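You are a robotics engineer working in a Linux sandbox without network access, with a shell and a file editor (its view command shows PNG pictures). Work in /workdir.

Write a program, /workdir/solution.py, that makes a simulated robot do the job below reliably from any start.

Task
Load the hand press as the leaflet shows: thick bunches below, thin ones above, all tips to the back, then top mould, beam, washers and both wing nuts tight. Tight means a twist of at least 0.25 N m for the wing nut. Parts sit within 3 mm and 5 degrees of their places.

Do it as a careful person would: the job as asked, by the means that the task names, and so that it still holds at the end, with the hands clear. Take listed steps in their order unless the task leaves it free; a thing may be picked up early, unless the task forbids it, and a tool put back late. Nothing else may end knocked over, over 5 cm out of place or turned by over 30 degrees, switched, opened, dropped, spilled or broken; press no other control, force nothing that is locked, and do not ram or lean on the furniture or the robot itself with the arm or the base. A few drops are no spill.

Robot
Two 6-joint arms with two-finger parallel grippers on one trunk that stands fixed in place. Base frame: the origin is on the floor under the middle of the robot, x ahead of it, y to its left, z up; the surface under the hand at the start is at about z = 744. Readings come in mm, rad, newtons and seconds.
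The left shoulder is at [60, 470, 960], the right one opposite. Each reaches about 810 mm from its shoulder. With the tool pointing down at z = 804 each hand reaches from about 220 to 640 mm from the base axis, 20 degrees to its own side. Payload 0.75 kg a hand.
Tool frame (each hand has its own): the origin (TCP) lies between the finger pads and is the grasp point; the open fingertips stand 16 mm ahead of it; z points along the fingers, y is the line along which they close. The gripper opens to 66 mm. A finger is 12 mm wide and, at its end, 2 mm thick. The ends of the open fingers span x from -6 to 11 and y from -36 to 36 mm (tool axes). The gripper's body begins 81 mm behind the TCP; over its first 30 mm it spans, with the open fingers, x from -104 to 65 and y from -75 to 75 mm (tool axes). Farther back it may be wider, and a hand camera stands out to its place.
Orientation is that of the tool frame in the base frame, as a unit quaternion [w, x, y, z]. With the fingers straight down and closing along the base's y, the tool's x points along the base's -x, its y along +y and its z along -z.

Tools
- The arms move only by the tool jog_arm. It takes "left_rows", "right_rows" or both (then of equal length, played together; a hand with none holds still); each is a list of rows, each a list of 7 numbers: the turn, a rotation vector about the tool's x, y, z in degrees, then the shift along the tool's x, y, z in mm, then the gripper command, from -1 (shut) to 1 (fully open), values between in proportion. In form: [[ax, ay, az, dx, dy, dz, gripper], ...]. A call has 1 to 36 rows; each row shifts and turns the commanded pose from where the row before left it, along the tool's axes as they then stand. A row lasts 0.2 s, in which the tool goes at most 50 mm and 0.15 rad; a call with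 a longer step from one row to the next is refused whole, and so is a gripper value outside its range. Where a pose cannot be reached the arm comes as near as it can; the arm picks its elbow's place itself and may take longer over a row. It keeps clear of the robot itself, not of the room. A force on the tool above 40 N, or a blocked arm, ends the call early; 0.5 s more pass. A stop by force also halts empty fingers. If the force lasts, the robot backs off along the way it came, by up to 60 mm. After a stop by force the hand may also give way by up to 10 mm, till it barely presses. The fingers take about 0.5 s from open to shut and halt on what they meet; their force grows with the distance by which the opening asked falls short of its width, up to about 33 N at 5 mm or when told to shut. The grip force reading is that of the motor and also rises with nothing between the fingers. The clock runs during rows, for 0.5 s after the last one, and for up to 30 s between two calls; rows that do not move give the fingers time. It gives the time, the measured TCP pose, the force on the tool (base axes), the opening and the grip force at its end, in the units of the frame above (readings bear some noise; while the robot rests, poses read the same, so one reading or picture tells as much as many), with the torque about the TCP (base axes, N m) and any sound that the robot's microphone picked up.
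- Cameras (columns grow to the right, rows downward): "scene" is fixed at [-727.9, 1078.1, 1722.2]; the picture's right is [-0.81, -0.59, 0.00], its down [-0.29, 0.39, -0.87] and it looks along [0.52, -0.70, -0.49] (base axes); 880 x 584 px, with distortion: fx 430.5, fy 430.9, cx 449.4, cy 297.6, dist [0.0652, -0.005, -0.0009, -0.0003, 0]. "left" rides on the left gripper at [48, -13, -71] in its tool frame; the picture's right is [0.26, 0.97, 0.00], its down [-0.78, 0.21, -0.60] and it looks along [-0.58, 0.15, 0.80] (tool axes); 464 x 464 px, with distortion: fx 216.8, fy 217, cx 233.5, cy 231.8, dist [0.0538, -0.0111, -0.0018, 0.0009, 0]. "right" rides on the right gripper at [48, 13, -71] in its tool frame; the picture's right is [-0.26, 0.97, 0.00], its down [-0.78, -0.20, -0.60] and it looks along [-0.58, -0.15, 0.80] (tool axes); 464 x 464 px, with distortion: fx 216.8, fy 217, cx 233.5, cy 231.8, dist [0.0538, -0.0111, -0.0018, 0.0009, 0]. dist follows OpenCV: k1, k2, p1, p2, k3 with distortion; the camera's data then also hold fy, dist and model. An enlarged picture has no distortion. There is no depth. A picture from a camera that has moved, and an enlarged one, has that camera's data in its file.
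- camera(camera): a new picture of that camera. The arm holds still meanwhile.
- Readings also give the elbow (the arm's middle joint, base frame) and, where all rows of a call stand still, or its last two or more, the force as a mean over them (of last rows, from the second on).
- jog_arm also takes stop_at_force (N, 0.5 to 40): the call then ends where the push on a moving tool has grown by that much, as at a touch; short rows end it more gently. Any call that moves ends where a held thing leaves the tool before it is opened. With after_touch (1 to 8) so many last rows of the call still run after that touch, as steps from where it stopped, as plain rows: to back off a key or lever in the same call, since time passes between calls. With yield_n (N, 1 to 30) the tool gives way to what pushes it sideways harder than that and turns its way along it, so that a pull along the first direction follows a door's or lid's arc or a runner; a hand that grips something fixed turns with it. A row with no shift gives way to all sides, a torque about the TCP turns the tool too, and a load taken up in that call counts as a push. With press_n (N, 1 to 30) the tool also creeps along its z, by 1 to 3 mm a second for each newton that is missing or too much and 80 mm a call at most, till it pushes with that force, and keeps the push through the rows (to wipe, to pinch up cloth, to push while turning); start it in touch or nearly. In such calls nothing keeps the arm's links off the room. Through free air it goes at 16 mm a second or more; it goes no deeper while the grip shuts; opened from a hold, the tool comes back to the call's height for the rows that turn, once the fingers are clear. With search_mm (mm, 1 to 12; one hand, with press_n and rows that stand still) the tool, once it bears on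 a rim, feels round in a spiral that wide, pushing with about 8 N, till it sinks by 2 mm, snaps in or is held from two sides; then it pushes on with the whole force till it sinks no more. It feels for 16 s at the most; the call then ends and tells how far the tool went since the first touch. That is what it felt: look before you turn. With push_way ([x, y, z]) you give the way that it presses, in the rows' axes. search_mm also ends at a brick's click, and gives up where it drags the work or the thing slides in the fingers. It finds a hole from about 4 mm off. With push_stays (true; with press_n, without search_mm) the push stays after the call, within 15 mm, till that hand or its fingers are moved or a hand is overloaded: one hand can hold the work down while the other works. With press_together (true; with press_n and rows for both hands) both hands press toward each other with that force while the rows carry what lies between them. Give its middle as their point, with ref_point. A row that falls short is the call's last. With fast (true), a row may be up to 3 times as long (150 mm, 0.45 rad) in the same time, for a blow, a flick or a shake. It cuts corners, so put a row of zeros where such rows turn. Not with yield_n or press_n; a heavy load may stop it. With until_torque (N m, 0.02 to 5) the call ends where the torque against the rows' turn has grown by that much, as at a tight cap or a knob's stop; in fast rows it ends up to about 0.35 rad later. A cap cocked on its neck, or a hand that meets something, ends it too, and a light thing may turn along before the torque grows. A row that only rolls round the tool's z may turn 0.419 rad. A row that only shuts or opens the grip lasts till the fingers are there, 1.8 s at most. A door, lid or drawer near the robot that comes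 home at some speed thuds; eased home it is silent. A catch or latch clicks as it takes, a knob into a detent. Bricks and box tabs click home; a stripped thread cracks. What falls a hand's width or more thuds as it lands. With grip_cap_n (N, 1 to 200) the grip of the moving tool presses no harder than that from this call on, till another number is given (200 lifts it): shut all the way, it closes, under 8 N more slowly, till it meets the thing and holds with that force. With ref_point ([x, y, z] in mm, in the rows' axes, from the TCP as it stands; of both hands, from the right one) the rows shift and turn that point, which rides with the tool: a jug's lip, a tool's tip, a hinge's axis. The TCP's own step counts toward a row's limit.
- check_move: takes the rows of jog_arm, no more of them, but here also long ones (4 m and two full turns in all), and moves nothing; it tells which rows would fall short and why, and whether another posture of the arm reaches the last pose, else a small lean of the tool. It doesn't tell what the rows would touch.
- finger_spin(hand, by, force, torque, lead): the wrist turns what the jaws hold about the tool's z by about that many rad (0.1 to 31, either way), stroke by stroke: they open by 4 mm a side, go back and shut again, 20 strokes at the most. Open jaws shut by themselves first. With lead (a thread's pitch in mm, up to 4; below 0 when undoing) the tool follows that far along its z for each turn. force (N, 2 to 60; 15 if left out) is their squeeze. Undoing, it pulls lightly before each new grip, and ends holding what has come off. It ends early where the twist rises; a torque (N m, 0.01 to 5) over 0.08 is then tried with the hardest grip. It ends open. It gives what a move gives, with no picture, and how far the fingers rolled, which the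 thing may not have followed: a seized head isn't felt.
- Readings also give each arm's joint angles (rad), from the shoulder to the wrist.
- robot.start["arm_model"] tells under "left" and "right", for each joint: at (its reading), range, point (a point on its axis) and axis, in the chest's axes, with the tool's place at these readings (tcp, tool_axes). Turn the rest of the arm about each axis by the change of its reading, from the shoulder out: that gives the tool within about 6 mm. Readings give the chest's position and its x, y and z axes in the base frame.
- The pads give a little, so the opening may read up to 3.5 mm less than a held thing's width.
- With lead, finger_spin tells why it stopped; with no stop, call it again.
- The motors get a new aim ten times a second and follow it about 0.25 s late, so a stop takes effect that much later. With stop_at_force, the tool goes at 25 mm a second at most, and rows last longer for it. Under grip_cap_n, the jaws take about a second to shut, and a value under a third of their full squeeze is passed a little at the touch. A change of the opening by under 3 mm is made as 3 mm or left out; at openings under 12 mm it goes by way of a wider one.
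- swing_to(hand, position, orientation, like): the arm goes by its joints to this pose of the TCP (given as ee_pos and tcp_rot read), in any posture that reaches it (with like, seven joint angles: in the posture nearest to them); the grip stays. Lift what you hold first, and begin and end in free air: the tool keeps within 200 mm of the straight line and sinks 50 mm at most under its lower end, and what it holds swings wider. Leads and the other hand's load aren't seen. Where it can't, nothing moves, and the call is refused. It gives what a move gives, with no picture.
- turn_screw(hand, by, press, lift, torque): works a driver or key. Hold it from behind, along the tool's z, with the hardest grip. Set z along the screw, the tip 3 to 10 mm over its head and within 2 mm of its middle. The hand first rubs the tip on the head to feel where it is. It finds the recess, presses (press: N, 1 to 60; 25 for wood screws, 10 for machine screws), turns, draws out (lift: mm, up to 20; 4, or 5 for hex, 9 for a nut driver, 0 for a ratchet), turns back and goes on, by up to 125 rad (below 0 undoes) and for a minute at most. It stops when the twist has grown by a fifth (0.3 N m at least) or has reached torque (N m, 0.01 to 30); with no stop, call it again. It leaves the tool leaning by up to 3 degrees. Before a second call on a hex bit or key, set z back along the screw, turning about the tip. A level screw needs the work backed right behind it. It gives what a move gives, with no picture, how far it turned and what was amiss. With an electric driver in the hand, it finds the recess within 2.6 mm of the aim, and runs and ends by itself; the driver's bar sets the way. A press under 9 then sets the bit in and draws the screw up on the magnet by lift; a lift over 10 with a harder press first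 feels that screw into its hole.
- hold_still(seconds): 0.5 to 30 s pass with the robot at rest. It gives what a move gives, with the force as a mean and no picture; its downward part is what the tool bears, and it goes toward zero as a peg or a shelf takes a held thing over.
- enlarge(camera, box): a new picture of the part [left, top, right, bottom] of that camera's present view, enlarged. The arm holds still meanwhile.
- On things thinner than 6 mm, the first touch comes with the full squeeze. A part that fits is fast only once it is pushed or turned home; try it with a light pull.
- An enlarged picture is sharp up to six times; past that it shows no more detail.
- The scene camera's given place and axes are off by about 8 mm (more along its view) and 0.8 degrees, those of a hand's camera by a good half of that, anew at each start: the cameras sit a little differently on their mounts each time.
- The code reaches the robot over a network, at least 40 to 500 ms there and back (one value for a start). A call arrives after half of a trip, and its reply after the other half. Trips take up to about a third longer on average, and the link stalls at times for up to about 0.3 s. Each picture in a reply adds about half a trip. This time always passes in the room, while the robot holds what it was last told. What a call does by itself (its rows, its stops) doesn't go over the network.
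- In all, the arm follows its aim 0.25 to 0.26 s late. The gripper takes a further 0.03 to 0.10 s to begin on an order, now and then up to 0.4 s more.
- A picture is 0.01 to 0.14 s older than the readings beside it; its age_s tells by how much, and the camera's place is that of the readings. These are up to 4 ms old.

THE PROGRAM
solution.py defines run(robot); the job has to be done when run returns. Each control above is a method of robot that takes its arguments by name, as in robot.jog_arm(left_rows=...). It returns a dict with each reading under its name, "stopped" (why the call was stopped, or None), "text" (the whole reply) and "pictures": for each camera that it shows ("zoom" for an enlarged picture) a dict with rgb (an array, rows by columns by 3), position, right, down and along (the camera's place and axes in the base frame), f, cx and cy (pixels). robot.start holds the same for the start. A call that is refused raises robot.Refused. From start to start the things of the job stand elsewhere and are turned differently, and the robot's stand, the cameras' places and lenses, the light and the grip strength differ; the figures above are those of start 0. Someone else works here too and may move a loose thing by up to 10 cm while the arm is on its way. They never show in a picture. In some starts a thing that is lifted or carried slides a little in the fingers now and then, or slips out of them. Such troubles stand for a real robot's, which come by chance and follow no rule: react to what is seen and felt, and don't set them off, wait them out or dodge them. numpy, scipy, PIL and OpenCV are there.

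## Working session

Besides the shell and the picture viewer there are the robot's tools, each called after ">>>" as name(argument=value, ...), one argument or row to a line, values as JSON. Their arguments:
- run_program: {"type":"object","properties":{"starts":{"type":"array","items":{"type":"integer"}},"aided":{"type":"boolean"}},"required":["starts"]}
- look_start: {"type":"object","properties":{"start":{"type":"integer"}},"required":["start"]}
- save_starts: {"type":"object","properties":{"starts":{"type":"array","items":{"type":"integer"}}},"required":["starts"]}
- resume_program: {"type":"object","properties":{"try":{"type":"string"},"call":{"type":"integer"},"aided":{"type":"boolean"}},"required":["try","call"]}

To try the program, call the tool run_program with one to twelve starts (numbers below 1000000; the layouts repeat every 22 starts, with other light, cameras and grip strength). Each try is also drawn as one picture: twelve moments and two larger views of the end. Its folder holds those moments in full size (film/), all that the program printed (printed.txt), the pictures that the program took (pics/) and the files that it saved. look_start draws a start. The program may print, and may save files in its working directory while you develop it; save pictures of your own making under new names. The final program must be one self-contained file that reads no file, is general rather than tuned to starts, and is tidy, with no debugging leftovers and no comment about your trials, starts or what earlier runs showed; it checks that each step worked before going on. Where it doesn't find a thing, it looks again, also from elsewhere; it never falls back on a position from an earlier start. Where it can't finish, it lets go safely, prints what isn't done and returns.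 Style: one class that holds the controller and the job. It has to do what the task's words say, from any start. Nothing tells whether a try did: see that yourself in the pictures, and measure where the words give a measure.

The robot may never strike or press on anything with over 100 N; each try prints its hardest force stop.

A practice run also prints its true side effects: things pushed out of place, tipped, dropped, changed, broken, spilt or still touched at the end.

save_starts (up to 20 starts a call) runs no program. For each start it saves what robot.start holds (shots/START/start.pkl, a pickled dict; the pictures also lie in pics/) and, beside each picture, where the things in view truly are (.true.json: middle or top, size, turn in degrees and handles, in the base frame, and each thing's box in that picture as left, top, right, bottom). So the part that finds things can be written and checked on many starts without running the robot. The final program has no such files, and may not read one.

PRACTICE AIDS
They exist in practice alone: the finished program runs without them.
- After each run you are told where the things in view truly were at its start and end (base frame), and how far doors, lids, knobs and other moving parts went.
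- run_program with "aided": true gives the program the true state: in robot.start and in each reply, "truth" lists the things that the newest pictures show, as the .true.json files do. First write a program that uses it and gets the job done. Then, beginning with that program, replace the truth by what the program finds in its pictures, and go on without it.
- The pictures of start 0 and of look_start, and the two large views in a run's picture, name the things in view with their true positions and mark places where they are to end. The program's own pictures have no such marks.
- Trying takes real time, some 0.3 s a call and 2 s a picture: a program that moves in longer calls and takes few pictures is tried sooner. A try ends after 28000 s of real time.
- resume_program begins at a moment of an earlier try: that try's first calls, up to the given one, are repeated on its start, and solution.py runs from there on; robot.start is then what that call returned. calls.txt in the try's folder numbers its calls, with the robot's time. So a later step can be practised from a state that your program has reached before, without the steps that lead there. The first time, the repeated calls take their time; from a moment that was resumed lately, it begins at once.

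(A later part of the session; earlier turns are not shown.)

```bash
cd /workdir/dev && cat parts/10_arm.py parts/20_view.py
```

```text
class Trouble(Exception):
    """A step did not work."""


class Thing:
    """Something on the table. `screens` are the solids that may hide it from a camera."""

    def __init__(self, kind, pose):
        self.kind, self.shape, self.pose = kind, SHAPES[kind], pose
        self.screens, self.done = [], False

    @property
    def middle(self):
        return apply(self.pose, self.shape.middle)


class PressLoader:
    """The controller for both arms and the job of loading the press."""

    def __init__(self, robot):
        self.robot = robot
        self.reading = dict(robot.start)
        self.arms = {}
        for hand in HANDS:
            model = robot.start["arm_model"][hand]
            shoulder = np.round(np.add(model["point"][1], robot.start["chest position"]))
            arm = Record(shoulder=shoulder, limits=np.array(model["range"])[JOINTS] + np.outer(SPARE, (1, -1)),
                         error=np.zeros(len(ARM_SPREAD)), load=0.0,
                         grip=OPEN, held=None)
            self.arms[hand] = arm
            arm.q = self.read_joints(hand)
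            tool = self.chain(hand, arm.q)[0]
            arm.command = frame(tool[:3, 3] + 9 * Z, DOWN)
            camera = self.stated_pose(robot.start["pictures"][hand])
            arm.mount = inverse(tool) @ camera
            arm.lens = self.optics(robot.start["pictures"][hand])
        self.table = USUAL_TABLE
        self.things = []

    # ------------------------------------------------------------------ kinematics

    def chain(self, hand, q):
        """The tool's pose as the motors see it, and a point and the axis of each joint."""
        sign, shoulder = -SIDE[hand], self.arms[hand].shoulder
        waist = rot_z(sign * q[0])
        elbow = shoulder + waist @ rot_y(q[1]) @ UPPER_ARM
        forearm = waist @ rot_y(q[1] + q[2]) @ rot_z(sign * q[3])
        wrist = elbow + FOREARM * forearm[:, 2]
        tool = forearm @ rot_y(q[4]) @ rot_z(sign * q[5])
        points = np.array([shoulder, shoulder, elbow, wrist, wrist, wrist])
        axes = np.array([sign * Z, waist[:, 1], waist[:, 1], sign * forearm[:, 2], forearm[:, 1],
                         sign * tool[:, 2]])
        return frame(wrist + WRIST * tool[:, 2], tool), points, axes

    def base_error(self, hand, error):
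        shoulder, tilt = self.arms[hand].shoulder, rot([error[15], error[16], 0])
        return frame(shoulder + error[12:15] - tilt @ shoulder, tilt)

    def tool_at(self, hand, q, error=None):
        """Where the tool truly is at these joint readings."""
        error = self.arms[hand].error if error is None else error
        return self.base_error(hand, error) @ self.chain(hand, q + error[:6])[0]

    def tool(self, hand):
        return self.tool_at(hand, self.arms[hand].q)

    def mount(self, hand, error=None):
        """The hand camera's true pose in the tool's frame."""
        error = self.arms[hand].error if error is None else error
        return moved(self.arms[hand].mount, error[6:9], error[9:12])

    def solve_all(self, hand, poses, flex):
        """The joint readings that truly put the tool at each pose, or NaN where it is out of reach.

        The sign of `flex` says which way the wrist is to be bent.
        """
        arm, sign, flex = self.arms[hand], -SIDE[hand], np.sign(flex)
        poses = inverse(self.base_error(hand, arm.error)) @ poses
        wrist = poses[:, :3, 3] - WRIST * poses[:, :3, 2] - arm.shoulder
        upper, crank = norm(UPPER_ARM), np.arctan2(UPPER_ARM[0], UPPER_ARM[2])
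        cosine = np.clip((norm(wrist) ** 2 - upper ** 2 - FOREARM ** 2) / (2 * upper * FOREARM), -1, 1)
        bend, waist = np.arccos(cosine), heading(wrist.T)
        lean = (np.arctan2(norm(wrist[:, :2]), wrist[:, 2])
                - np.arctan2(FOREARM * np.sin(bend), upper + FOREARM * cosine))
        m = Rotation.from_euler("zy", -np.c_[waist, lean + bend]).as_matrix() @ poses[:, :3, :3]
        q = np.c_[sign * waist, lean - crank, bend + crank, sign * heading(flex * m[:, :, 2].T),
                  flex * np.arccos(np.clip(m[:, 2, 2], -1, 1)),
                  sign * np.arctan2(flex * m[:, 2, 1], -flex * m[:, 2, 0])] - arm.error[:6]
        within = np.all((q > arm.limits[:, 0]) & (q < arm.limits[:, 1]), 1)
        q[~within | (np.abs(cosine) > 0.997) | (flex * q[:, 4] < 0.15)] = np.nan
        return q

    def solve(self, hand, pose, flex=1):
        q = self.solve_all(hand, pose[None], flex)[0]
        return None if np.isnan(q[0]) else q

    def read_joints(self, hand):
        """The joint angles, sharpened by the finer readings of the tool's and the elbow's places."""
        q = np.array(self.reading[hand + "_joint angles"])[JOINTS]
        pose, points, axes = self.chain(hand, q)
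        turn = Rotation.from_quat(np.roll(self.reading[hand + "_tcp_rot"], -1)).as_matrix()
        elbow = np.cross(axes, points[2] - points).T * [1, 1, 0, 0, 0, 0]
        slopes = np.vstack([np.cross(axes, pose[:3, 3] - points).T, axes.T, elbow, np.eye(6)])
        misses = np.r_[gap(pose, frame(self.reading[hand + "_ee_pos"], turn)),
                       self.reading[hand + "_elbow"] - points[2], np.zeros(6)]
        noise = np.repeat([0.05, 0.0007, 0.05, 0.0006, 0.0006], 3)
        return q + np.linalg.lstsq(slopes / noise[:, None], misses / noise, rcond=None)[0]

    # ------------------------------------------------------------------ motion

    def call(self, name, **arguments):
        reply = getattr(self.robot, name)(**arguments)
        if "left_ee_pos" in reply:
            self.reading = reply
            for hand, arm in self.arms.items():
                arm.q = self.read_joints(hand)
                if arm.held:
                    arm.held.pose = self.tool(hand) @ arm.hold
        return reply

    def opening(self, hand):
        return self.reading[hand + "_opening"]

    def row(self, hand, pose):
        """The jog row that takes a hand's commanded pose to this one."""
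        arm = self.arms[hand]
        step = inverse(arm.command) @ pose
        turn, shift = np.degrees(rotvec(step)).round(1), step[:3, 3].round(1)
        arm.command = arm.command @ frame(shift, rot(np.radians(turn)))
        return np.r_[turn, shift, 2 * arm.grip / OPEN - 1].tolist()

    def drive(self, aims, **options):
        """Plays joint aims on one or both hands, a row each unless that is too far."""
        poses = [[self.arms[hand].command for hand in aims]]
        for joints in zip(*aims.values()):
            pairs = [(last, self.chain(hand, q)[0]) for last, hand, q in zip(poses[-1], aims, joints)]
            count = 1 + int(np.max(norm([gap(*pair).reshape(2, 3) for pair in pairs]) / (48, 0.14)))
            poses += [[blend(*pair, (k + 1) / count) for pair in pairs] for k in range(count)]
        for first in range(1, len(poses), 36):
            rows = {hand + "_rows": [self.row(hand, step[k]) for step in poses[first:first + 36]] for k, hand in enumerate(aims)}
            reply = self.call("jog_arm", **rows, **options)
            if reply["stopped"] or "out of reach" in reply["text"]:
                for hand in aims:
                    arm = self.arms[hand]
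                    arm.command = self.chain(hand, self.aim(hand, arm.q, 0))[0]
                raise Trouble(reply["stopped"] or "the arm fell short")

    def aim(self, hand, q, way):
        """The aim that brings the joints to q against the arm's weight, its load and its friction."""
        arm = self.arms[hand]
        tool, points, axes = self.chain(hand, q)
        sag = (SAG * np.cross(axes, apply(tool, -100 * Z) - points)[:, 2]
               + arm.load / STIFFNESS * np.cross(axes, tool[:3, 3] - points)[:, 2])
        return q + sag + way * (SLACK + np.abs(sag) * [0, 0.52, 0, 0, 0, 0])

    def follow(self, paths, free=True, rest=0, **options):
        """Follows joint paths. In free air, what is missed at the end corrects later aims."""
        aims, ways = {}, {}
        for hand, path in paths.items():
            path = self.eased(self.arms[hand], path, free) if len(paths) == 1 else path
            ways[hand] = self.friction_ways(self.arms[hand].q, path)
            aims[hand] = [self.aim(hand, q, way) for q, way in zip(path, ways[hand])]
            aims[hand] += aims[hand][-1:] * rest
        self.drive(aims, **options)
        for hand, path in paths.items():
            arm, aim = self.arms[hand], aims[hand][-1]
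            if free and np.abs(path[-1] - arm.q).max() < 0.2:
                miss = 0.6 * np.abs(ways[hand][-1]) * np.clip(path[-1] - arm.q, -0.03, 0.03)
                arm.command = arm.command @ inverse(self.chain(hand, aim)[0]) @ self.chain(hand, aim - miss)[0]

    @staticmethod
    def eased(arm, path, free):
        """A path on which a stretched arm goes slowly and does not move shoulder and elbow against each other.

        Their friction together would read as a force that stops the arm, so the rising one goes first.
        """
        steps = [arm.q]
        for a, b in zip([arm.q, *path], path):
            for q in np.linspace(a, b, 2 + int(abs(b[2] - a[2]) / (0.05 if min(a[2], b[2]) < 0.95 + 0.05 * arm.load else 0.25)))[1:]:
                step = (q - steps[-1]) * (0, 1, 1, 0, 0, 0)
                if free and step[1] * step[2] < 0 and q[2] < (0.8 + 0.06 * arm.load if step[2] > 0 else 0.72):
                    steps += [np.where(step > 0, steps[-1], q)] * 2 + [q]
                steps.append(q)
        return steps[1:]

    @staticmethod
    def friction_ways(start, path, width=0.0015):
        """For each step and joint, the side (-1 to 1) from which the joint is being dragged."""
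        way, ways = np.zeros(6), []
        for step in np.diff([start, *path], axis=0):
            way = np.clip(way + step / width, -1, 1)
            if step[1:3].any():
                way[1:3] *= step[1:3] != 0
            ways.append(way)
        return np.array(ways)

    def joint_line(self, hand, start, goal, count=None):
        """A straight path in joint space, in steps that fit into jog rows."""
        return list(np.linspace(start, goal, (count or self.row_count(hand, start, goal)) + 1)[1:])

    def row_count(self, hand, start, goal):
        poses = [self.chain(hand, q)[0] for q in np.linspace(start, goal, 7)]
        steps = np.array([gap(a, b) for a, b in zip(poses, poses[1:])])
        return int(6 * max(norm(steps[:, :3]).max() / 26, norm(steps[:, 3:]).max() / 0.1)) + 1


    def straight(self, hand, start, goal, step=25.0):
        """A straight path of the tool from joint angles to a pose."""
        begin, path = self.tool_at(hand, start), [start]
        way = gap(begin, goal)
        count = int(max(norm(way[:3]) / step, norm(way[3:]) / 0.08)) + 1
        for share in np.arange(1, count + 1) / count:
            q = self.solve(hand, blend(begin, goal, share), start[4])
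                raise Trouble("a pose is out of reach")
            path.append(q)
        return path[1:]

    def persist(self, hand, find_path, **options):
        """Follows a path, and finds it anew after a stop by the joints' friction."""
        for attempt in range(4):
            path = find_path()
            try:
                return self.follow({hand: path}, **options)
            except Trouble as trouble:
                if attempt == 3 or not self.still_holds(hand):
                    raise trouble

    def still_holds(self, hand):
        arm = self.arms[hand]
        return not arm.held or self.opening(hand) > 0.6 * arm.way.hold.width

    def glide(self, hand, goal, step=25.0, **options):
        self.persist(hand, lambda: self.straight(hand, self.arms[hand].q, goal, step), **options)

    def settle(self, hand, goal, across=1.0, height=1.5, tries=5):
        """Brings the tool to a pose and corrects it till it is that near."""
        held = self.arms[hand].held
        for _ in range(tries):
            miss = gap(self.tool(hand), goal)
            if max(norm(miss[:2]), norm(miss[3:]) * (0.7 * held.shape.size if held else 40)) < across and abs(miss[2]) < height:
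                return
            self.glide(hand, goal, 12, rest=1)

    def bear(self, hand, wrenches, **options):
        """Leans on what the tool touches with each force (N) and torque (N mm) in turn, a row each."""
        q = self.arms[hand].q
        tool, points, axes = self.chain(hand, q)
        torques = wrenches @ np.vstack([np.cross(axes, tool[:3, 3] - points).T, axes.T]) / STIFFNESS
        self.drive({hand: [self.aim(hand, q, np.clip(lean / 0.003, -1, 1)) + lean for lean in torques]}, **options)

    def set_grip(self, hand, opening, rows=3, **options):
        self.arms[hand].grip = opening
        still = [0.0] * 6 + [2 * opening / OPEN - 1]
        self.call("jog_arm", **{hand + "_rows": [still] * rows}, **options)

    # ------------------------------------------------------------------ pictures

    @staticmethod
    def stated_pose(picture):
        axes = np.column_stack([picture["right"], picture["down"], picture["along"]])
        return frame(picture["position"], Rotation.from_matrix(axes).as_matrix())

    @staticmethod
    def optics(picture):
        return Record(focal=np.array([picture["f"], picture.get("fy", picture["f"])]),
                      centre=np.array([picture["cx"], picture["cy"]]) - 0.5,
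                      dist=np.array(picture.get("dist", np.zeros(5)), float))

    def make_view(self, hand, picture):
        """A picture together with the joint readings and the true camera pose that go with it."""
        arm = self.arms[hand]
        pose, points, axes = self.chain(hand, arm.q)
        slopes = np.vstack([np.cross(axes, pose[:3, 3] - points).T, 200 * axes.T])
        drift = gap(pose, self.stated_pose(picture) @ inverse(arm.mount)) * np.repeat([1, 200], 3)
        q = arm.q + np.linalg.solve(slopes.T @ slopes + 900 * np.eye(6), slopes.T @ drift)
        view = Record(hand=hand, q=q, rgb=np.ascontiguousarray(picture["rgb"], np.uint8),
                      opening=self.opening(hand), pose=self.tool_at(hand, q) @ self.mount(hand),
                      blockers=self.arm_solids(OTHER[hand]), **vars(self.optics(picture)))
        return self.prepare(view)

    def prepare(self, view):
        view.blur = max(1.0, np.sqrt(view.focal[0] / 400))
        view.light = cv2.GaussianBlur((view.rgb / np.float32(255)) ** 2, (0, 0), 0.8 * view.blur)
        view.free, view.play = self.past_fingers(view), np.zeros(6)
        return view

    def look(self, hand):
        return self.make_view(hand, self.call("camera", camera=hand)["pictures"][hand])


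    def lens(self, hand):
        """A hand's camera as it stands now, without a picture."""
        return Record(**vars(self.arms[hand].lens), pose=self.tool(hand) @ self.mount(hand))

    def zoom(self, hand, points, margin):
        """An enlarged picture that holds these points with a margin."""
        pixels = self.project(self.lens(hand), np.vstack([points + margin * way for way in (X, -X, Y, -Y, Z, -Z)]))
        low, high = pixels.min(0), pixels.max(0)
        size = max((high - low).max(), PICTURE / 6)
        if size > 0.8 * PICTURE:
            return self.look(hand)
        corner = np.clip((low + high - size) / 2, 0, PICTURE - size)
        reply = self.call("enlarge", camera=hand, box=[int(v) for v in (*corner, *(corner + size))])
        return self.make_view(hand, reply["pictures"]["zoom"])

    @staticmethod
    def project(view, points):
        """The pixels at which points show. Those behind the camera land far outside."""
        local = (np.asarray(points, float) - view.pose[:3, 3]) @ view.pose[:3, :3]
        flat = local[..., :2] / np.maximum(local[..., 2:], 0.05 * norm(local)[..., None] + 1e-6)
        return PressLoader.distort(view, flat) * view.focal + view.centre

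    @staticmethod
    def distort(view, flat):
        k1, k2, p1, p2, _ = view.dist
        x, y = np.moveaxis(np.clip(flat, -1.5, 1.5), -1, 0)
        r2 = np.minimum(x * x + y * y, 2.5)
        return flat * (1 + k1 * r2 + k2 * r2 * r2)[..., None] + np.stack(
            [2 * p1 * x * y + p2 * (r2 + 2 * x * x), 2 * p2 * x * y + p1 * (r2 + 2 * y * y)], -1)

    def undistort(self, view, pixels):
        flat = seen = (np.asarray(pixels, float) - view.centre) / view.focal
        for _ in range(6):
            flat = flat + seen - self.distort(view, flat)
        return flat

    def rays(self, view, pixels):
        flat = self.undistort(view, pixels)
        return unit(flat @ view.pose[:3, :2].T + view.pose[:3, 2])

    def on_level(self, view, pixels, height):
        """Where the rays through these pixels meet a level plane."""
        rays, eye = self.rays(view, pixels), view.pose[:3, 3]
        return eye + rays * (height - eye[2]) / np.minimum(rays[..., 2:], -0.05)

    def outline(self, view, points):
        """The outline of a convex solid in a view."""
        return cv2.convexHull(np.round(self.project(view, points)).astype(np.int32))

    def past_fingers(self, view):
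        """The mask of the pixels that the hand's own fingers leave free."""
        free = np.ones(view.rgb.shape[:2], np.uint8)
        for finger in self.hand_solids(view.pose @ inverse(self.mount(view.hand)), view.opening)[:2]:
            cv2.fillConvexPoly(free, self.outline(view, finger.corners), 0)
        return cv2.erode(free, np.ones((5, 5), np.uint8), iterations=1 + round(2 * view.blur ** 2),
                         borderValue=0)
```

```bash
cd /workdir/dev && cat parts/30_calib.py parts/40_fit.py parts/45_find.py
```

```text
    # ------------------------------------------------------------------ calibration

    def camera_slopes(self, view):
        """How a view's camera shifts and turns with each calibrated value of its arm."""
        tool, points, axes = self.chain(view.hand, view.q + self.arms[view.hand].error[:6])
        eye, slopes = view.pose[:3, 3], np.zeros((6, len(ARM_SPREAD)))
        slopes[:, :6] = np.vstack([np.cross(axes, eye - points).T, axes.T])
        slopes[:, 6:12] = block_diag(tool[:3, :3], tool[:3, :3])
        slopes[:5, 12:] = np.eye(5)
        slopes[:3, 15:] = np.cross([X, Y], eye - points[0]).T
        return slopes

    def features(self, view):
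        free = cv2.erode(view.free, np.ones((15, 15), np.uint8))
        finder = cv2.SIFT_create(1500, 3, 0.012, 10, 1.6, cv2.CV_32F, True)
        spots, looks = finder.detectAndCompute(cv2.cvtColor(view.rgb, cv2.COLOR_RGB2GRAY), free)
        pixels = np.array([spot.pt for spot in spots]).reshape(-1, 2)
        looks = np.zeros((0, 128), np.float32) if looks is None else looks
        return Record(flat=self.undistort(view, pixels), rays=self.rays(view, pixels),
                      looks=np.sqrt(looks / looks.sum(1)[:, None]), eye=view.pose[:3, 3],
                      size=np.array([spot.size for spot in spots]))

    @staticmethod
    def match(a, b):
        """The indices of the features that two views have in common."""
        none = np.zeros((2, 0), int)
        if min(len(a.looks), len(b.looks)) < 15:
            return none
        likeness = a.looks @ b.looks.T
        own, mate = np.arange(len(likeness)), likeness.argmax(1)
        best, mutual = likeness[own, mate], likeness.argmax(0)[mate] == own
        likeness[own, mate] = 0
        skewed = np.abs(np.cross(a.rays, b.rays[mate]) @ unit(a.eye - b.eye))
        own = own[mutual & (1 - best < 0.62 * (1 - likeness.max(1))) & (skewed < 0.14)]
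        if len(own) < 14:
            return none
        agree = cv2.findEssentialMat(a.flat[own], b.flat[mate[own]], np.eye(3), cv2.RANSAC,
                                     0.99, 0.005)[1]
        if agree is None or agree.sum() < 12:
            return none
        own = own[agree.ravel() > 0]
        return np.array([own, mate[own]])

    def sightings(self, views):
        """Features seen from three or more places, and first guesses of where they are."""
        found = [self.features(view) for view in views]
        first = np.cumsum([0] + [len(f.flat) for f in found])
        pairs = np.hstack([self.match(a, b) + [[first[i]], [first[j]]]
                           for i, a in enumerate(found) for j, b in enumerate(found[:i])])
        links = coo_matrix((np.ones(pairs.shape[1]), pairs), shape=(first[-1], first[-1]))
        track = connected_components(links, directed=False)[1]
        kept = np.bincount(track)[track] >= 3
        flat, rays, size = (np.concatenate([getattr(f, name) for f in found])[kept]
                            for name in ("flat", "rays", "size"))
        seen = Record(view=np.repeat(np.arange(len(views)), np.diff(first))[kept], flat=flat,
                      point=np.unique(track[kept], return_inverse=True)[1],
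                      weight=1 / (1 + (size / 6) ** 2))
        eyes = np.array([f.eye for f in found])[seen.view]
        guess = eyes + rays * np.clip(-300 / np.minimum(rays[:, 2:], -0.01), 100, 900)
        across = np.eye(3) - rays[:, :, None] * rays[:, None]
        seen.places = np.linalg.solve(
            totals(seen.point, across + 0.02 * np.eye(3)),
            totals(seen.point, across @ eyes[..., None] + 0.02 * guess[..., None]))[..., 0]
        return seen

    @staticmethod
    def feature_terms(seen, views, scale):
        """The normal equations that the sightings give for the poses of all cameras."""
        poses, focal = np.array([view.pose for view in views])[seen.view], views[0].focal[0]
        turned, offsets = poses[:, :3, :3].swapaxes(1, 2), seen.places[seen.point] - poses[:, :3, 3]
        local = (turned @ offsets[..., None])[..., 0]
        depth = np.maximum(local[:, 2:], 30)
        flat = local[:, :2] / depth
        seen.miss = focal * (seen.flat - flat)
        weight = 10 * seen.weight * (local[:, 2] > 30) / (1 + (norm(seen.miss) / scale) ** 2) ** 2
        by_point = focal / depth[..., None] * (turned[:, :2] - flat[..., None] * turned[:, 2:])
        terms = np.concatenate([by_point, -by_point, by_point @ skew(offsets), seen.miss[..., None]], 2)
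        terms = weight[:, None, None] * terms.swapaxes(1, 2) @ terms
        of_point, of_view = totals(seen.point, terms), totals(seen.view, terms, len(views))
        mixed = np.zeros((len(views), len(of_point), 6, 3))
        np.add.at(mixed, (seen.view, seen.point), terms[:, 3:9, :3])
        ease = np.linalg.inv(of_point[:, :3, :3] + 1e-4 * np.eye(3))
        seen.drag, mixed = (m.swapaxes(1, 2).reshape(6 * len(views), -1) for m in (mixed @ ease, mixed))
        seen.places += (ease @ of_point[:, :3, 9:])[..., 0]
        return (block_diag(*of_view[:, 3:9, 3:9]) - seen.drag @ mixed.T,
                of_view[:, 3:9, 9].ravel() - seen.drag @ of_point[:, :3, 9].ravel())

    def calibrate(self, views, seen, scales, things=()):
        """Adjusts both arms' errors till all views agree and the given things lie on one level."""
        size, count = len(ARM_SPREAD), 6 * len(views)
        spread = np.r_[ARM_SPREAD, ARM_SPREAD, np.tile(VIEW_SPREAD, len(views)),
                       np.full(3 * len(things) + 1, 100)]
        for scale in scales:
            state = np.concatenate([*(self.arms[hand].error for hand in HANDS),
                                    *(view.play for view in views), np.zeros(3 * len(things) + 1)])
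            cameras = np.eye(count, len(state), 2 * size)
            cameras[:, :2 * size] = np.vstack([
                np.kron(np.eye(2)[HANDS.index(view.hand)], self.camera_slopes(view)) for view in views])
            stiff, pull = self.feature_terms(seen, views, scale)
            stiff = cameras.T @ stiff @ cameras + np.diag(spread ** -2)
            pull = cameras.T @ pull - state / spread ** 2
            slides = np.zeros((len(things), 6, len(state)))
            for k, (thing, slide) in enumerate(zip(things, slides)):
                slide[[2, 0, 1, 5], [-1, -3 * k - 2, -3 * k - 3, -3 * k - 4]] = 1
                for view, camera in zip(views, np.split(cameras, len(views))):
                    terms = self.edge_terms(view, thing, thing.pose, 1)
                    link = slide - lever(thing.pose[:3, 3] - view.pose[:3, 3]) @ camera
                    stiff, pull = stiff + link.T @ terms.stiff @ link, pull + link.T @ terms.pull
            step = np.linalg.solve(stiff, pull)
            seen.places -= (cameras @ step @ seen.drag).reshape(-1, 3)
            state += step
            self.table += step[-1]
            self.arms["left"].error, self.arms["right"].error = state[:size], state[size:2 * size]
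            for thing, slide in zip(things, slides):
                thing.pose = moved(thing.pose, *np.split(slide @ step, 2))
            for view, view.play in zip(views, state[2 * size:][:count].reshape(-1, 6)):
                view.pose = moved(self.tool_at(view.hand, view.q) @ self.mount(view.hand),
                                  *np.split(view.play, 2))
        self.cov = np.linalg.inv(stiff)  #DBG

    # ------------------------------------------------------------------ fitting edges

    @staticmethod
    def hidden(points, eye, solids):
        """Which points are hidden from the eye by one of the solids."""
        hidden = np.zeros(len(points), bool)
        for body in solids:
            near = points @ body.planes[:, :3].T + body.planes[:, 3] + 0.4
            far = body.planes[:, :3] @ eye + body.planes[:, 3] + 0.4
            doubtful = ~np.any((near > 0) & (far > 0), 1)
            if doubtful.any():
                near = near[doubtful]
                share = near / (near - far + 1e-9)
                hidden[doubtful] |= np.where(near > 0, share, 0).max(1) < np.where(far > 0, share, 1).min(1)
        return hidden

    def shown_edges(self, view, thing, pose):
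        """The edge samples that a view can show: their places, pixels and outward normals."""
        edges = thing.shape.edges
        points = apply(pose, edges[:, :3])
        along, walls = edges[:, 3:6] @ pose[:3, :3].T, edges[:, 6:9] @ pose[:3, :3].T
        to_eye = view.pose[:3, 3] - points
        points = points + edges[:, 9:] * unit(np.cross(along, to_eye))
        pixels = self.project(view, points)
        normals = unit(self.project(view, points + 0.1 * along) - pixels)[:, ::-1] * [-1, 1]
        face = np.sum(to_eye * walls, 1) <= 0
        wall = np.sum(to_eye * np.cross(walls, along), 1) > 0
        width = np.abs(np.sum((self.project(view, points + walls) - pixels) * normals, 1))
        normals[~face] *= -1
        shown = (face ^ wall) | (face & wall & (width > 3.5 * view.blur) & (not thing.shape.matt))
        shown &= sample(view.free, pixels[None], cv2.INTER_NEAREST)[0] > 0
        shown[shown] = ~self.hidden(points[shown], view.pose[:3, 3], view.blockers
                                    + placed(thing.shape.solids, pose) + thing.screens)
        return points[shown], pixels[shown], normals[shown]

    def probe(self, view, thing, pose, reach):
        """The picture's contrast across each shown edge, and how the edge moves with the pose."""
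        points, pixels, normals = self.shown_edges(view, thing, pose)
        if len(points) < 6:
            return None
        scale = view.focal[0] / np.median((points - view.pose[:3, 3]) @ view.pose[:3, 2])
        span = max(2 * view.blur, reach * scale)
        steps = np.arange(-span - 3 * view.blur, span + 3.1 * view.blur, 0.5 * view.blur)
        line = pixels[:, None] + steps[:, None] * normals[:, None]
        aside = 2 * view.blur * normals[:, None, ::-1] * [-1, 1]
        profile = np.abs(sum(sample(view.light, line + k * aside, cv2.INTER_CUBIC) for k in (-1, 0, 1))) / 3
        shade = 128 * profile / np.sqrt(profile.mean(1, keepdims=True) + 0.01)
        change, trust = shade[:, 6:-3] - shade[:, 3:-6], sample(view.free, line[:, 4:-5]).astype(float)
        if thing.shape.matt:
            tint = np.log(profile + 0.001) @ thing.shape.tint / 2
            inner, outer, own = tint[:, :-9], tint[:, 9:], np.percentile(tint[:, steps < 0], 80)
            trust *= np.clip((inner - outer) / 0.35, 0, 1) * np.clip(2 - (own - inner) / 0.35, 0, 1)
            change = 3 * change - 2 * change.mean(2, keepdims=True)
        shifts = self.project(view, points[:, None] + 0.1 * np.eye(3)) - pixels[:, None]
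        slopes = 10 * np.sum(shifts * normals[:, None], 2)
        return Record(rise=norm(change), trust=trust, steps=(steps[9:] + steps[:-9]) / 2, span=span, scale=scale,
                      slopes=np.hstack([slopes, np.cross(points - pose[:3, 3], slopes)]))

    @staticmethod
    def nearest_edges(probe):
        """How far from each sample the picture has an edge, and whether it has one."""
        rise, steps, inner, trust = probe.rise, probe.steps, probe.rise[:, 1:-1], probe.trust[:, 1:-1]
        peaks = (inner >= rise[:, :-2]) & (inner >= rise[:, 2:]) & (inner > 9) & (trust > 0.3)
        best = 1 + np.argmax(peaks * trust * np.sqrt(inner) * np.exp(-(steps[1:-1] / probe.span) ** 2 / 2), 1)
        before, top, after = (rise[np.arange(len(best)), best + k] for k in (-1, 0, 1))
        fine = (steps[1] - steps[0]) / 2 * (before - after) / np.minimum(before - 2 * top + after, -1e-3)
        return np.where(peaks.any(1), steps[best] + fine, 0), peaks.any(1)

    def search(self, thing, pose, views, spread, reach=20):
        """The step from a rough pose, in units of its spread, after which most edges meet contrast."""
        probes = [probe for view in views if (probe := self.probe(view, thing, pose, reach))]
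        if not probes:
            return np.zeros(6)
        steps, dice = np.linspace(-reach, reach, 81), np.random.default_rng(0)
        merit = np.array([np.interp(steps * p.scale, p.steps, row) for p in probes
                          for row in p.trust / (1 + (25 / (p.rise + 1e-3)) ** 2)])
        chosen = dice.permutation(len(merit))[:600]
        merit, slopes = merit[chosen], np.vstack([p.slopes / p.scale for p in probes])[chosen] @ spread * 40 / reach
        best = np.zeros((1, 6))
        for share in (1, 0.5, 0.25, 0.12, 0.06):
            tries = dice.normal(best[dice.integers(len(best), size=700)], share)
            soft = cv2.GaussianBlur(merit, (0, 1), 3 * share) - 0.5 * cv2.GaussianBlur(merit, (0, 1), 10)
            columns = np.clip(tries @ slopes.T + 40.5, 0, 80).astype(int)
            best = tries[np.argsort(-soft[np.arange(len(soft)), columns].sum(1))[:15]]
        return best[0]

    def edge_terms(self, view, thing, pose, reach):
        """The normal equations that one view gives for a thing's pose, and how many edges it met."""
        probe = self.probe(view, thing, pose, reach)
        if not probe:
            return Record(stiff=np.zeros((6, 6)), pull=np.zeros(6), met=0, shown=0)
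        miss, found = self.nearest_edges(probe)
        weight = found / (1 + (2.5 * miss / probe.span) ** 2) / (0.5 + 0.2 * probe.scale) ** 2
        return Record(stiff=probe.slopes.T * weight @ probe.slopes, pull=probe.slopes.T * weight @ miss,
                      met=np.sum(found & (np.abs(miss) < probe.span / 2)), shown=len(miss))

    def fit(self, thing, pose, views, spread, reaches=(3, 2, 1, 1), first=np.zeros(6)):
        """Moves a pose till a thing's edges lie on those in the views.

        `spread` says how far the pose may be off. The result holds the pose, the share of the
        shown edges that were met, their number, and the covariance of the pose.
        """
        state = np.r_[first, np.zeros(6 * len(views))]
        for reach in reaches:
            stiff, pull, met, shown = np.eye(len(state)), -state, 0, 0
            for k, view in enumerate(views):
                link = spread @ np.eye(6, len(state))
                ray = pose[:3, 3] - view.pose[:3, 3]
                link[:, 6 * k + 6:6 * k + 12] = lever(ray) * VIEW_SPREAD
                link[:3, 6 * k + 6:6 * k + 9] += RANGE_SPREAD * np.outer(ray, unit(ray))
                terms = self.edge_terms(view, thing, moved(pose, *np.split(link @ state, 2)), reach)
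                stiff, pull = stiff + link.T @ terms.stiff @ link, pull + link.T @ terms.pull
                met, shown = met + terms.met, shown + terms.shown
            state += np.linalg.solve(stiff, pull)
        return Record(pose=moved(pose, *np.split(spread @ state[:6], 2)), share=met / max(shown, 1), met=met,
                      merit=met - 2 * (shown - met), doubt=spread @ np.linalg.inv(stiff)[:6, :6] @ spread.T)

    def anchor(self, view):
        """Lines a view up on the press and what is stacked on it."""
        spread, start, state = 4 * VIEW_SPREAD, view.pose, np.zeros(6)
        stack = [thing for thing in self.of_kind(*LAYERS) if thing.done]
        for thing in stack:
            thing.screens = self.obstacles([thing])
        for reach in (3, 2, 1, 1):
            stiff, pull = np.diag(spread ** -2), -state / spread ** 2
            for thing in stack:
                terms = self.edge_terms(view, thing, thing.pose, reach)
                link = -lever(thing.pose[:3, 3] - start[:3, 3])
                stiff, pull = stiff + link.T @ terms.stiff @ link, pull + link.T @ terms.pull
            state += np.linalg.solve(stiff, pull)
            view.pose = moved(start, *np.split(state, 2))

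    def best_fit(self, thing, poses, views, spread, reach=12):
        """The best fit at or near any of some rough poses."""
        starts = [(poses[0], np.zeros(6)), *((pose, self.search(thing, pose, views, spread, reach)) for pose in poses)]
        return max((self.fit(thing, pose, views, spread, first=first) for pose, first in starts), key=lambda fit: fit.merit)

    # ------------------------------------------------------------------ finding things

    def top_view(self, views, places):
        """The colours of a grid of places in the views that are nearest to them."""
        tones, weights = 1e-6 * tone(MAT), 1e-6
        for view in views:
            pixels = self.project(view, places)
            weight = (sample(view.free, pixels, cv2.INTER_NEAREST)
                      * (300 / norm(places - view.pose[:3, 3])) ** 10)[..., None]
            tones, weights = tones + weight * tone(sample(view.rgb, pixels)), weights + weight
        return np.float32(np.exp(tones / weights) - 8)

    @staticmethod
    def match_patches(shape, places, colours, foot):
        """The pose at which a flat thing's coloured patches best match a top view."""
        step = places[0, 1, 0] - places[0, 0, 0]
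        reach = int((np.hypot(*shape.patches[0][1:3]) + 20) / step)
        window = step * grid((-reach,) * 2, (reach + 1,) * 2, 1, 0)[..., :2]
        grey = colours.mean(2, keepdims=True)
        padded = cv2.copyMakeBorder(colours - 0.6 * grey, *[reach] * 4, cv2.BORDER_REPLICATE)
        padded += np.random.default_rng(0).normal(0, 4, padded.shape).astype(np.float32)
        found, upright = [], shape is SHAPES["leaflet"]
        for yaw in np.radians(np.arange(-120, -56, 4) if upright else np.arange(-180, 0, 4)):
            local = window @ rot_z(yaw)[:2, :2]
            model, mask = np.full((*window.shape[:2], 3), MAT, np.float32), np.zeros(window.shape[:2], bool)
            for x, half_x, half_y, colour in shape.patches:
                outside = (np.abs(local - (x, 0)) - (half_x, half_y)).max(2)
                model += np.clip(0.5 - outside / step, 0, 1)[..., None] * (colour - model)
                mask |= outside < 16
            if upright:
                mask &= local[..., 1] < 0
            model -= 0.6 * model.mean(2, keepdims=True)
            scores = cv2.matchTemplate(padded, model, cv2.TM_CCOEFF_NORMED, mask=mask.astype(np.uint8))
            _, score, _, (column, row) = cv2.minMaxLoc(scores)
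            found.append((score, frame([*places[row, column, :2], foot], rot_z(yaw))))
        return max(found, key=lambda f: f[0])[1]

    def ground(self, places, things, margin=0):
        """The height of the table, or of the highest of these things, at each place."""
        heights = np.full(places.shape[:-1], self.table)
        for thing in things:
            flat = inverse(level(thing.pose, 0))
            local = apply(flat, places)[..., :2]
            for body in placed(thing.shape.solids, flat @ thing.pose):
                low, high = body.corners.min(0), body.corners.max(0)
                under = np.all((local > low[:2] - margin) & (local < high[:2] + margin), -1)
                heights[under] = np.maximum(heights[under], high[2])
        return heights

    def of_kind(self, *kinds):
        return [thing for thing in self.things if thing.kind in kinds]

    def on_bench(self, places, margin=0):
        """Which places lie over the bench to which the press is bolted."""
        return np.all(np.abs(apply(inverse(self.press.pose), places)[..., :2]) + margin < BENCH, -1)

    def bench_grid(self, step, middle=np.zeros(3), span=np.inf):
        """A grid just over the bench, or over its part round a place."""
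        corners = apply(self.press.pose, box(0, *BENCH, 1).corners)
        return grid(np.maximum(corners.min(0) - 30, middle - span), np.minimum(corners.max(0) + 30, middle + span),
                    step, self.table + 10)

    def find_flat(self, thing, views, places):
        """Finds a large flat thing in a top view from which the known ones are painted out."""
        others = [other for other in self.of_kind(*FLAT) if other is not thing]
        colours = self.top_view(views, places)
        colours[self.ground(places, others, 4) > self.table] = MAT
        pose = self.match_patches(thing.shape, places, colours, self.table)
        return self.best_fit(thing, [pose], views, leeway(ROUGH), 20)

    @staticmethod
    def spots(shape, places, colours, open_, count):
        """The level poses at which a top view best shows a blot of a small thing's size and tint."""
        step, (radius, half) = places[0, 1, 0] - places[0, 0, 0], shape.spot
        reach, tint = int((half + 10) / step), tone(colours) @ np.float32(shape.tint)
        window = step * grid((-reach,) * 2, (reach + 1,) * 2, 1, 0)[..., :2]
        yaws, scores = np.radians(np.arange(0, 180, 5 if half > radius else 180)), []
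        for yaw in yaws:
            local = window @ rot_z(yaw)[:2, :2]
            outside = norm(np.maximum(np.abs(local) - (0, half - radius), 0)) - radius
            quarters = [np.all(local * signs >= 0, 2) for signs in product((1, -1), repeat=2)]
            parts = [(quarter & (outside < -1), quarter & (outside > 1) & (outside < 8)) for quarter in quarters]
            contrasts = [cv2.filter2D(tint, -1, inner / inner.sum() - ring / ring.sum()) for inner, ring in parts]
            scores.append((np.mean(contrasts, 0) + np.min(contrasts, 0)) / 2)
        best, turn, found = np.max(scores, 0) * open_, yaws[np.argmax(scores, 0)], []
        while len(found) < count and best.max() > 0.15:
            cell = np.unravel_index(best.argmax(), best.shape)
            pose = frame(places[cell], rot_z(turn[cell]))
            found.append((best[cell], pose))
            best[np.all(np.abs(apply(inverse(pose), places)[..., :2]) < (1.7 * radius, half + 10), 2)] = 0
        return found

    def nearest_views(self, views, place, count=5):
        """The views that show a place largest."""
        showing = [view for view in views
                   if sample(view.free, self.project(view, [[place]]), cv2.INTER_NEAREST).any()]
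        return sorted(showing, key=lambda view: norm(view.pose[:3, 3] - place) / view.focal[0])[:count]

    def likeness(self, thing, pose, views):
        """How well, from 0 to 1, the colour that views show at a pose suits a thing."""
        points = apply(pose, 0.8 * thing.shape.skin + 0.2 * thing.shape.middle)
        pixels = [self.project(view, [points]) for view in views]
        colours = [sample(view.rgb, at)[sample(view.free, at) > 0] for view, at in zip(views, pixels)]
        return alike(tone(np.vstack([*colours, MAT])).mean(0), thing.shape)

    def find_small(self, thing, views, places, count):
        """Fits of a small thing to its likeliest spots that no other thing takes up, the best first."""
        shape, fits, others = thing.shape, [], [other for other in self.things if other is not thing]
        below = [other for other in others if other.kind in shape.lies_on]
        beside = [other for other in others if other not in below]
        places = np.dstack([places[..., :2], self.ground(places, below, -6) + 9])
        colours = self.top_view(views, places)
        open_ = (self.on_bench(places) * (self.ground(places, beside, shape.spot[0] - 4) == self.table)
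                 * cv2.dilate(alike(tone(colours), shape), np.ones((9, 9))))
        thing.screens = self.obstacles([thing, *self.of_kind("rack", "board")])
        for score, spot in self.spots(shape, places, colours, open_, count + 12):
            near, heights = self.nearest_views(views, spot[:3, 3]), self.ground(apply(spot, shape.skin), below)
            if not near or sum(fit.worth > min(0.24, 0.25 * score) for fit in fits) >= count:
                continue
            spot = level(spot, np.minimum(heights, np.median(heights) + 12).mean())
            fit = self.best_fit(thing, spot @ shape.rests, near, leeway(shape.loose, spot))
            fit.worth = (score * fit.share * self.likeness(thing, fit.pose, near)
                         * fit.met / len(shape.edges) / len(near))
            fits = self.distinct(thing, sorted([*fits, fit], key=lambda fit: -fit.worth))
        return fits

    def distinct(self, thing, fits):
        """The fits that are neither another known thing nor the same as an earlier fit."""
        taken, kept = [other.middle for other in self.of_kind(*SMALL) if other is not thing], []
        for fit in fits:
            if all(distance(thing.shape.solids[0], apply(inverse(fit.pose), place))[0] > 3 for place in taken):
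                taken.append(apply(fit.pose, thing.shape.middle))
                kept.append(fit)
        return kept
```

```bash
cd /workdir/dev && cat parts/50_plan.py parts/60_survey.py parts/70_grasp.py
```

```text
    # ------------------------------------------------------------------ keeping clear

    def obstacles(self, skip=()):
        return [body for thing in self.things if thing not in skip
                for body in placed(thing.shape.solids, thing.pose)]

    def surroundings(self, hand):
        """All that an arm has to keep clear of."""
        return self.obstacles([self.arms[hand].held]) + self.arm_solids(OTHER[hand])

    @staticmethod
    def clearance(points, obstacles, enough=40.0):
        """How near the points come to the obstacles."""
        gaps = ([body.bounds for body in obstacles] - np.r_[points.max(0), -points.min(0)]).max(1)
        for k in np.argsort(gaps):
            if gaps[k] > max(enough, 0):
                break
            enough = min(enough, distance(obstacles[k], points).min())
        return enough

    @staticmethod
    def hand_solids(tool, opening):
        return [*placed([FINGER], tool @ frame(Y * opening / 2)),
                *placed([FINGER], tool @ frame(-Y * opening / 2, np.diag([1, -1, 1]))), *placed(PALM, tool)]

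    @staticmethod
    def fingers(opening):
        finger = FINGER_SKIN + Y * opening / 2
        return np.vstack([finger, finger * [1, -1, 1]])

    def arm_solids(self, hand):
        _, points, axes = self.chain(hand, self.arms[hand].q)
        along = unit(points[3] - points[2])
        forearm = frame(points[2], np.column_stack([np.cross(axes[2], along), axes[2], along]))
        return self.hand_solids(self.tool(hand), self.opening(hand)) + placed([FOREARM_SOLID], forearm)

    def arm_room(self, hand, q, opening, obstacles):
        """The free room round an arm. Its bulky parts need more of it than its fingers."""
        tool = self.tool_at(hand, q)
        read, joints, _ = self.chain(hand, q)
        fingers, palm = apply(tool, self.fingers(opening)), apply(tool, PALM_SKIN)
        return min(self.clearance(fingers, obstacles), 3 * (fingers[:, 2].min() - self.table),
                   self.clearance(palm, obstacles) - 4, palm[:, 2].min() - self.table - 4,
                   distance(PLATFORM, apply(read, np.vstack([PALM_SKIN, self.fingers(opening)]))).min(),
                   self.clearance(np.linspace(*joints[2:4], 7), obstacles, 90) - 50,
                   norm(palm[:, :2] - joints[0, :2]).min() - 85)

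    def travel_room(self, hand, q, obstacles):
        """The free room round an arm and what it holds."""
        arm = self.arms[hand]
        least = self.arm_room(hand, q, max(arm.grip, self.opening(hand)), obstacles)
        if arm.held:
            load = apply(self.tool_at(hand, q) @ arm.hold, arm.held.shape.skin)
            least = min(least, self.clearance(load, [*obstacles, PLATFORM]), load[:, 2].min() - self.table)
        return least

    def raised(self, hand, q, rise):
        """Joint angles with the tool that much higher, drawn in where the reach needs it."""
        tool = self.tool_at(hand, q)
        inward = unit((self.arms[hand].shoulder - tool[:3, 3]) * [1, 1, 0])
        for draw in (0, 0.25, 0.5, 1):
            higher = self.solve(hand, moved(tool, rise * (Z + draw * inward)), q[4])
            if higher is not None and np.abs(higher - q).max() < 1.2:
                return higher
        return q

    def exits(self, hand, q):
        """Postures by way of which an arm may leave this one: raised, backed off or drawn in."""
        tool = self.tool_at(hand, q)
        ways = unit(np.array([self.arms[hand].shoulder - tool[:3, 3], -tool[:3, 2], -X]) * [1, 1, 0])
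        shifts = [up * Z + back for up in (15, 55, 110, 180) for back in (0 * Z, *(55 * ways), *(130 * ways))]
        exits = self.solve_all(hand, np.array([moved(tool, shift) for shift in shifts]), q[4])
        return exits[np.abs(exits - q).max(1) < 1.6]

    def route(self, hand, goal):
        """A short path through free air to these joint angles, slower where it is tight."""
        start, obstacles = self.arms[hand].q, self.surroundings(hand)
        ends = [(self.chain(hand, q)[0], self.travel_room(hand, q, obstacles)) for q in (start, goal)]
        folded = [np.r_[q[0], -0.3, bend, q[3:]] for q in np.linspace(start, goal, 3) for bend in (1.2, 1.8)]
        stops = np.vstack([start, goal, self.exits(hand, start), self.exits(hand, goal), folded])

        def spare(q, care):
            tool = self.chain(hand, q)[0]
            return self.travel_room(hand, q, obstacles) - min(25 * care, *(
                min(room - 2, 0.7 * room) + 0.15 * care * norm(gap(end, tool) * np.repeat([1, 50], 3)) for end, room in ends))

        for care in (1, 0.3):
            lengths = 0.1 + norm((stops - stops[:, None]) * (1, 1, 0.7, 0.4, 0.4, 0.3))
            lengths[:, [spare(q, care) < 0 for q in stops]] = np.inf
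            while (before := dijkstra(lengths, indices=0, return_predecessors=True)[1])[1] >= 0:
                path, k = [], 1
                while k and all(spare(q, care) >= 0 for q in np.linspace(
                        stops[before[k]], stops[k], 2 * self.row_count(hand, stops[before[k]], stops[k]) + 1)):
                    path, k = self.joint_line(hand, stops[before[k]], stops[k]) + path, before[k]
                if not k:
                    return [q for a, b in zip([start, *path], path) for q in np.linspace(
                        a, b, 3 if self.travel_room(hand, (a + b) / 2, obstacles) < 20 else 2)[1:]]
                lengths[before[k], k] = np.inf
        raise Trouble("no free way for the arm")

    def travel(self, hand, goal):
        self.persist(hand, lambda: self.route(hand, goal), rest=1)

    def lift(self, hand):
        arm = self.arms[hand]
        goal = self.raised(hand, arm.q, HOVER)
        self.persist(hand, lambda: self.joint_line(hand, arm.q, goal), rest=1)

    def nearer_hand(self, place):
        return min(HANDS, key=lambda hand: norm(self.arms[hand].shoulder - place))

    def parked(self, hand):
        return np.abs(self.arms[hand].q - PARKED)[:5].max() < 0.1

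    def park(self, hand):
        """Takes an arm out of the other one's way."""
        if not self.parked(hand):
            self.travel(hand, np.r_[PARKED[:5], np.clip(self.arms[hand].q[5], -1.5, 1.5)])

    def face(self, hand, target, range_, side=Z, near=None):
        """Turns a hand's camera on a place, as nearly from the given side as it can."""
        arm, obstacles = self.arms[hand], self.surroundings(hand)
        fars = np.array([1, 1.25, 1.6, 2.1])
        poses = np.vstack([frame(target) @ LOOKS @ frame((0.24 * far - 48, 0, 71 - far)) for far in range_ * fars])
        q = self.solve_all(hand, poses, 1)
        cost = (5 * norm(unit((poses @ self.mount(hand))[:, :3, 3] - target) - unit(side))
                + 3 * np.repeat(fars, len(LOOKS)) + 0.3 * self.strain(hand, q)
                + 0.3 * np.abs(q - (arm.q if near is None else near)).sum(1))
        arm.grip = OPEN
        for k in np.argsort(cost)[:np.isfinite(cost).sum()]:
            if self.travel_room(hand, q[k], obstacles) > 30:
                return self.travel(hand, q[k])
        raise Trouble("no place to look from")

    # ------------------------------------------------------------------ the survey

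    def look_round(self):
        """Pictures of the whole table from both hands."""
        views = []
        for hand in HANDS if self.things else ():
            self.park(hand)
            self.arms[hand].grip = OPEN
        for x, y, z, bearing, lean, roll in SURVEY:
            goals = {hand: self.solve(hand, frame((x, y * side, z), pointing(
                *np.radians([bearing * side, lean, roll * side])))) for hand, side in SIDE.items()}
            count = max(self.row_count(hand, self.arms[hand].q, goals[hand]) for hand in HANDS)
            self.follow({hand: self.joint_line(hand, self.arms[hand].q, goals[hand], count)
                         for hand in HANDS}, rest=2)
            views += [self.look(hand) for hand in HANDS]
        return views

    def take_stock(self, views):
        seen = self.sightings(views)
        self.calibrate(views, seen, np.repeat([20, 8, 3, 1, 0.6], 5))
        for view in views:
            view.free = self.past_fingers(view)
        for kind in LAYERS:
            thing = Thing(kind, None)
            pose = self.find_flat(thing, views, grid(*REACH, 5, self.table + 22)).pose
            if not self.things:
                self.table = pose[2, 3]
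            thing.pose = level(pose, self.table)
            self.things.append(thing)
        self.calibrate(views, seen, [0.6] * 6, self.things)
        self.middle, self.press, self.top, self.beam = self.things
        self.press.done = True
        for kind in ("leaflet", "board", "rack", "rack"):
            places = self.bench_grid(6)
            if kind == "leaflet":
                places = grid((0, -400), (500, 400), 6, 6) + self.press.pose[:3, 3]
            thing = Thing(kind, None)
            thing.pose = level(self.find_flat(thing, views, places).pose, self.table)
            self.things.append(thing)
        self.middle.pose = self.right_way_round(self.middle, self.middle.pose, views)
        for kind, count in SMALL.items():
            fits = self.find_small(Thing(kind, None), views, self.bench_grid(2.5), count)
            self.things += [Thing(kind, fit.pose) for fit in fits[:count]]

    def right_way_round(self, thing, pose, views):
        """A mould's pose, told from its half turn by the grooves' tips or by the word on its front."""
        def lettering(pose):
            shades = tone(self.top_view(views, apply(pose, grid((24, -65), (62, -40), 1, 18))))
            return shades[13:].mean() - shades[:9].mean()

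        def tips(pose):
            return self.fit(thing, pose, self.nearest_views(views, pose[:3, 3]), leeway(ROUGH) / 5, (1, 1)).share

        return max(pose @ turns(Z, (0, 180)), key=lettering if thing.kind == "top mould" else tips)

    # ------------------------------------------------------------------ planning grasps

    def strain(self, hand, q):
        """How awkward postures are: near a joint's limit, stretched out, or with a straight wrist."""
        low, high = self.arms[hand].limits.T
        margins = np.c_[q - low, high - q, q[:, 2] - 0.38, np.abs(q[:, 4]) - 0.15]
        return np.nan_to_num(np.sum(20 * np.exp(-margins / 0.06), 1) + 4 * np.maximum(1.1 - q[:, 2], 0) ** 2, nan=np.inf)

    def on_rods(self, shape, pose):
        """Whether a thing at this pose has a rod in or under its hole."""
        return any(norm(np.abs(apply(inverse(self.press.pose) @ pose, hole)[:2]) - (ROD_X[1], 0)) < 5 for hole in shape.holes)

    def station(self, shape, pose, drop=0, cost=0.0):
        """A pose of a thing, with the cost of coming down on it by each hand, hold, twin and wrist bend."""
        rise = max(HOVER, self.on_rods(shape, pose) * (self.table + ROD_TOP + 15 - pose[2, 3]))
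        tools = pose @ shape.twins @ np.array([hold.pose for hold in shape.holds])[:, None]
        upright = (tools[..., 2, 2] < -0.3) & (np.abs(tools[..., 2, 1]) < 0.55)
        costs, tools = np.full((2, *upright.shape, 2), np.inf), tools[upright]
        for (h, hand), (f, flex) in product(enumerate(HANDS), enumerate((1, -1))) if len(tools) else ():
            q, over = (self.solve_all(hand, frame(up * Z) @ tools, flex) for up in (0, rise))
            costs[h, ..., f][upright] = np.where(np.abs(over - q).max(1) < 1.2, 20 * tools[:, 2, 1] ** 2
                                                 + np.maximum(self.strain(hand, q), self.strain(hand, over)), np.inf)
        costs += cost + CRAMP + np.array([hold.cost for hold in shape.holds])[:, None, None]
        return Record(pose=pose, rise=rise, drop=drop, costs=costs.reshape(2 * len(shape.holds), -1), ways={})

    def check_way(self, shape, station, grip, option, obstacles):
        """Adds to the cost of one way down to a station what its lack of room comes to."""
        hand, hold = HANDS[grip // len(shape.holds)], shape.holds[grip % len(shape.holds)]
        pose, flex = station.pose @ shape.twins[option // 2], (1, -1)[option % 2]
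        over, extra = self.solve(hand, moved(pose @ hold.pose, station.rise * Z), flex), np.inf
        for drop in range(0, station.drop + 1, 2):
            q = self.solve(hand, moved(pose @ hold.pose, (drop + hold.sink) * Z), flex)
            room = -np.inf if q is None else self.arm_room(hand, q, hold.wide, obstacles)
            if room > 0.5 or room < drop - station.drop - 2:
                break
        if room > -BITE:
            room = min(room, *(self.arm_room(hand, k, hold.wide, obstacles) for k in ((q + over) / 2, over)))
        if room > -BITE:
            extra = 6 / (room + BITE) + 0.3 * drop - CRAMP
        station.costs[grip, option] += extra
        station.ways[grip, option] = Record(hand=hand, hold=hold, pose=pose, over=over, drop=drop, rise=station.rise)

    def cheapest(self, thing, stations, limit):
        """The first pick and put of the cheapest chain of moves from the first station to the last."""
        obstacles, last = self.obstacles([thing]), len(stations) - 1
        least = np.array([station.costs.min(1) for station in stations])
        while True:
            spent, legs = np.r_[0, np.full(last, np.inf)], [[] for _ in stations]
            for _ in range(3):
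                holding = spent[:, None] + least
                arriving = holding.min(0) + least + REGRASP
                grips, origins = arriving.argmin(1), holding.argmin(0)
                legs = [legs[origins[grip]] + [(origins[grip], grip), (k, grip)]
                        if arriving[k, grip] < spent[k] else legs[k] for k, grip in enumerate(grips)]
                spent = np.minimum(spent, arriving.min(1))
            if spent[last] > limit:
                return None
            steps = [(k, grip, stations[k].costs[grip].argmin()) for k, grip in legs[last]]
            if all((grip, option) in stations[k].ways for k, grip, option in steps):
                pick, put = (stations[k].ways[grip, option] for k, grip, option in steps[:2])
                return Record(pick=pick, put=put, direct=len(steps) == 2, cost=spent[last])
            for k, grip, option in steps:
                if (grip, option) not in stations[k].ways:
                    self.check_way(thing.shape, stations[k], grip, option, obstacles)
                    least[k, grip] = stations[k].costs[grip].min()

    def resting_places(self, thing):
        """Stations at which a thing can be laid down to be taken anew."""
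        shape, obstacles = thing.shape, self.obstacles([thing])
        if thing.kind in BUNCHES and not self.middle.done:
            others = self.obstacles([thing, self.middle])
            poses = [self.middle.pose @ frame((x, 0, 31)) @ turn for x in GROOVE_X for turn in turns(Z, (0, 180))]
            return [self.station(shape, pose) for pose in poses if self.clearance(apply(pose, shape.skin), others) > 5]
        outline, stations = shape.skin[::1 + len(shape.skin) // 300], []
        places = grid(*REACH, 30, self.table - shape.skin[:, 2].min()).reshape(-1, 3)
        places = np.vstack([[*thing.pose[:2, 3], places[0, 2]], places[self.on_bench(places, 45)]])
        yaws = np.radians(np.arange(0, 1 if thing.kind == "washer" else 360, 30))
        for hub in (thing.pose[:3, 3], np.array([380, 0, self.table]), np.array([430, 330, self.table])):
            near = places[np.argsort(norm(places - hub))[:40]]
            for yaw in yaws:
                poses = (frame(place, rot_z(yaw) @ self.press.pose[:3, :3]) for place in near)
                free = (pose for pose in poses if self.clearance(apply(pose, outline), obstacles) > 14
                        and self.on_bench(apply(pose, outline), 10).all())
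                stations += [self.station(shape, pose) for pose in islice(free, 1)]
        return stations

    def plan(self, thing, goal):
        """The next pick and put that bring a thing towards a goal, by way of resting places if need be."""
        ends = [self.station(thing.shape, thing.pose), self.station(thing.shape, goal, thing.shape.drop)]
        move = (self.cheapest(thing, ends, 3 * REGRASP)
                or self.cheapest(thing, [ends[0], *self.resting_places(thing), ends[1]], 15 * REGRASP))
        if not move:
            raise Trouble(f"no hand can bring the {thing.kind} to its place")
        return move
```

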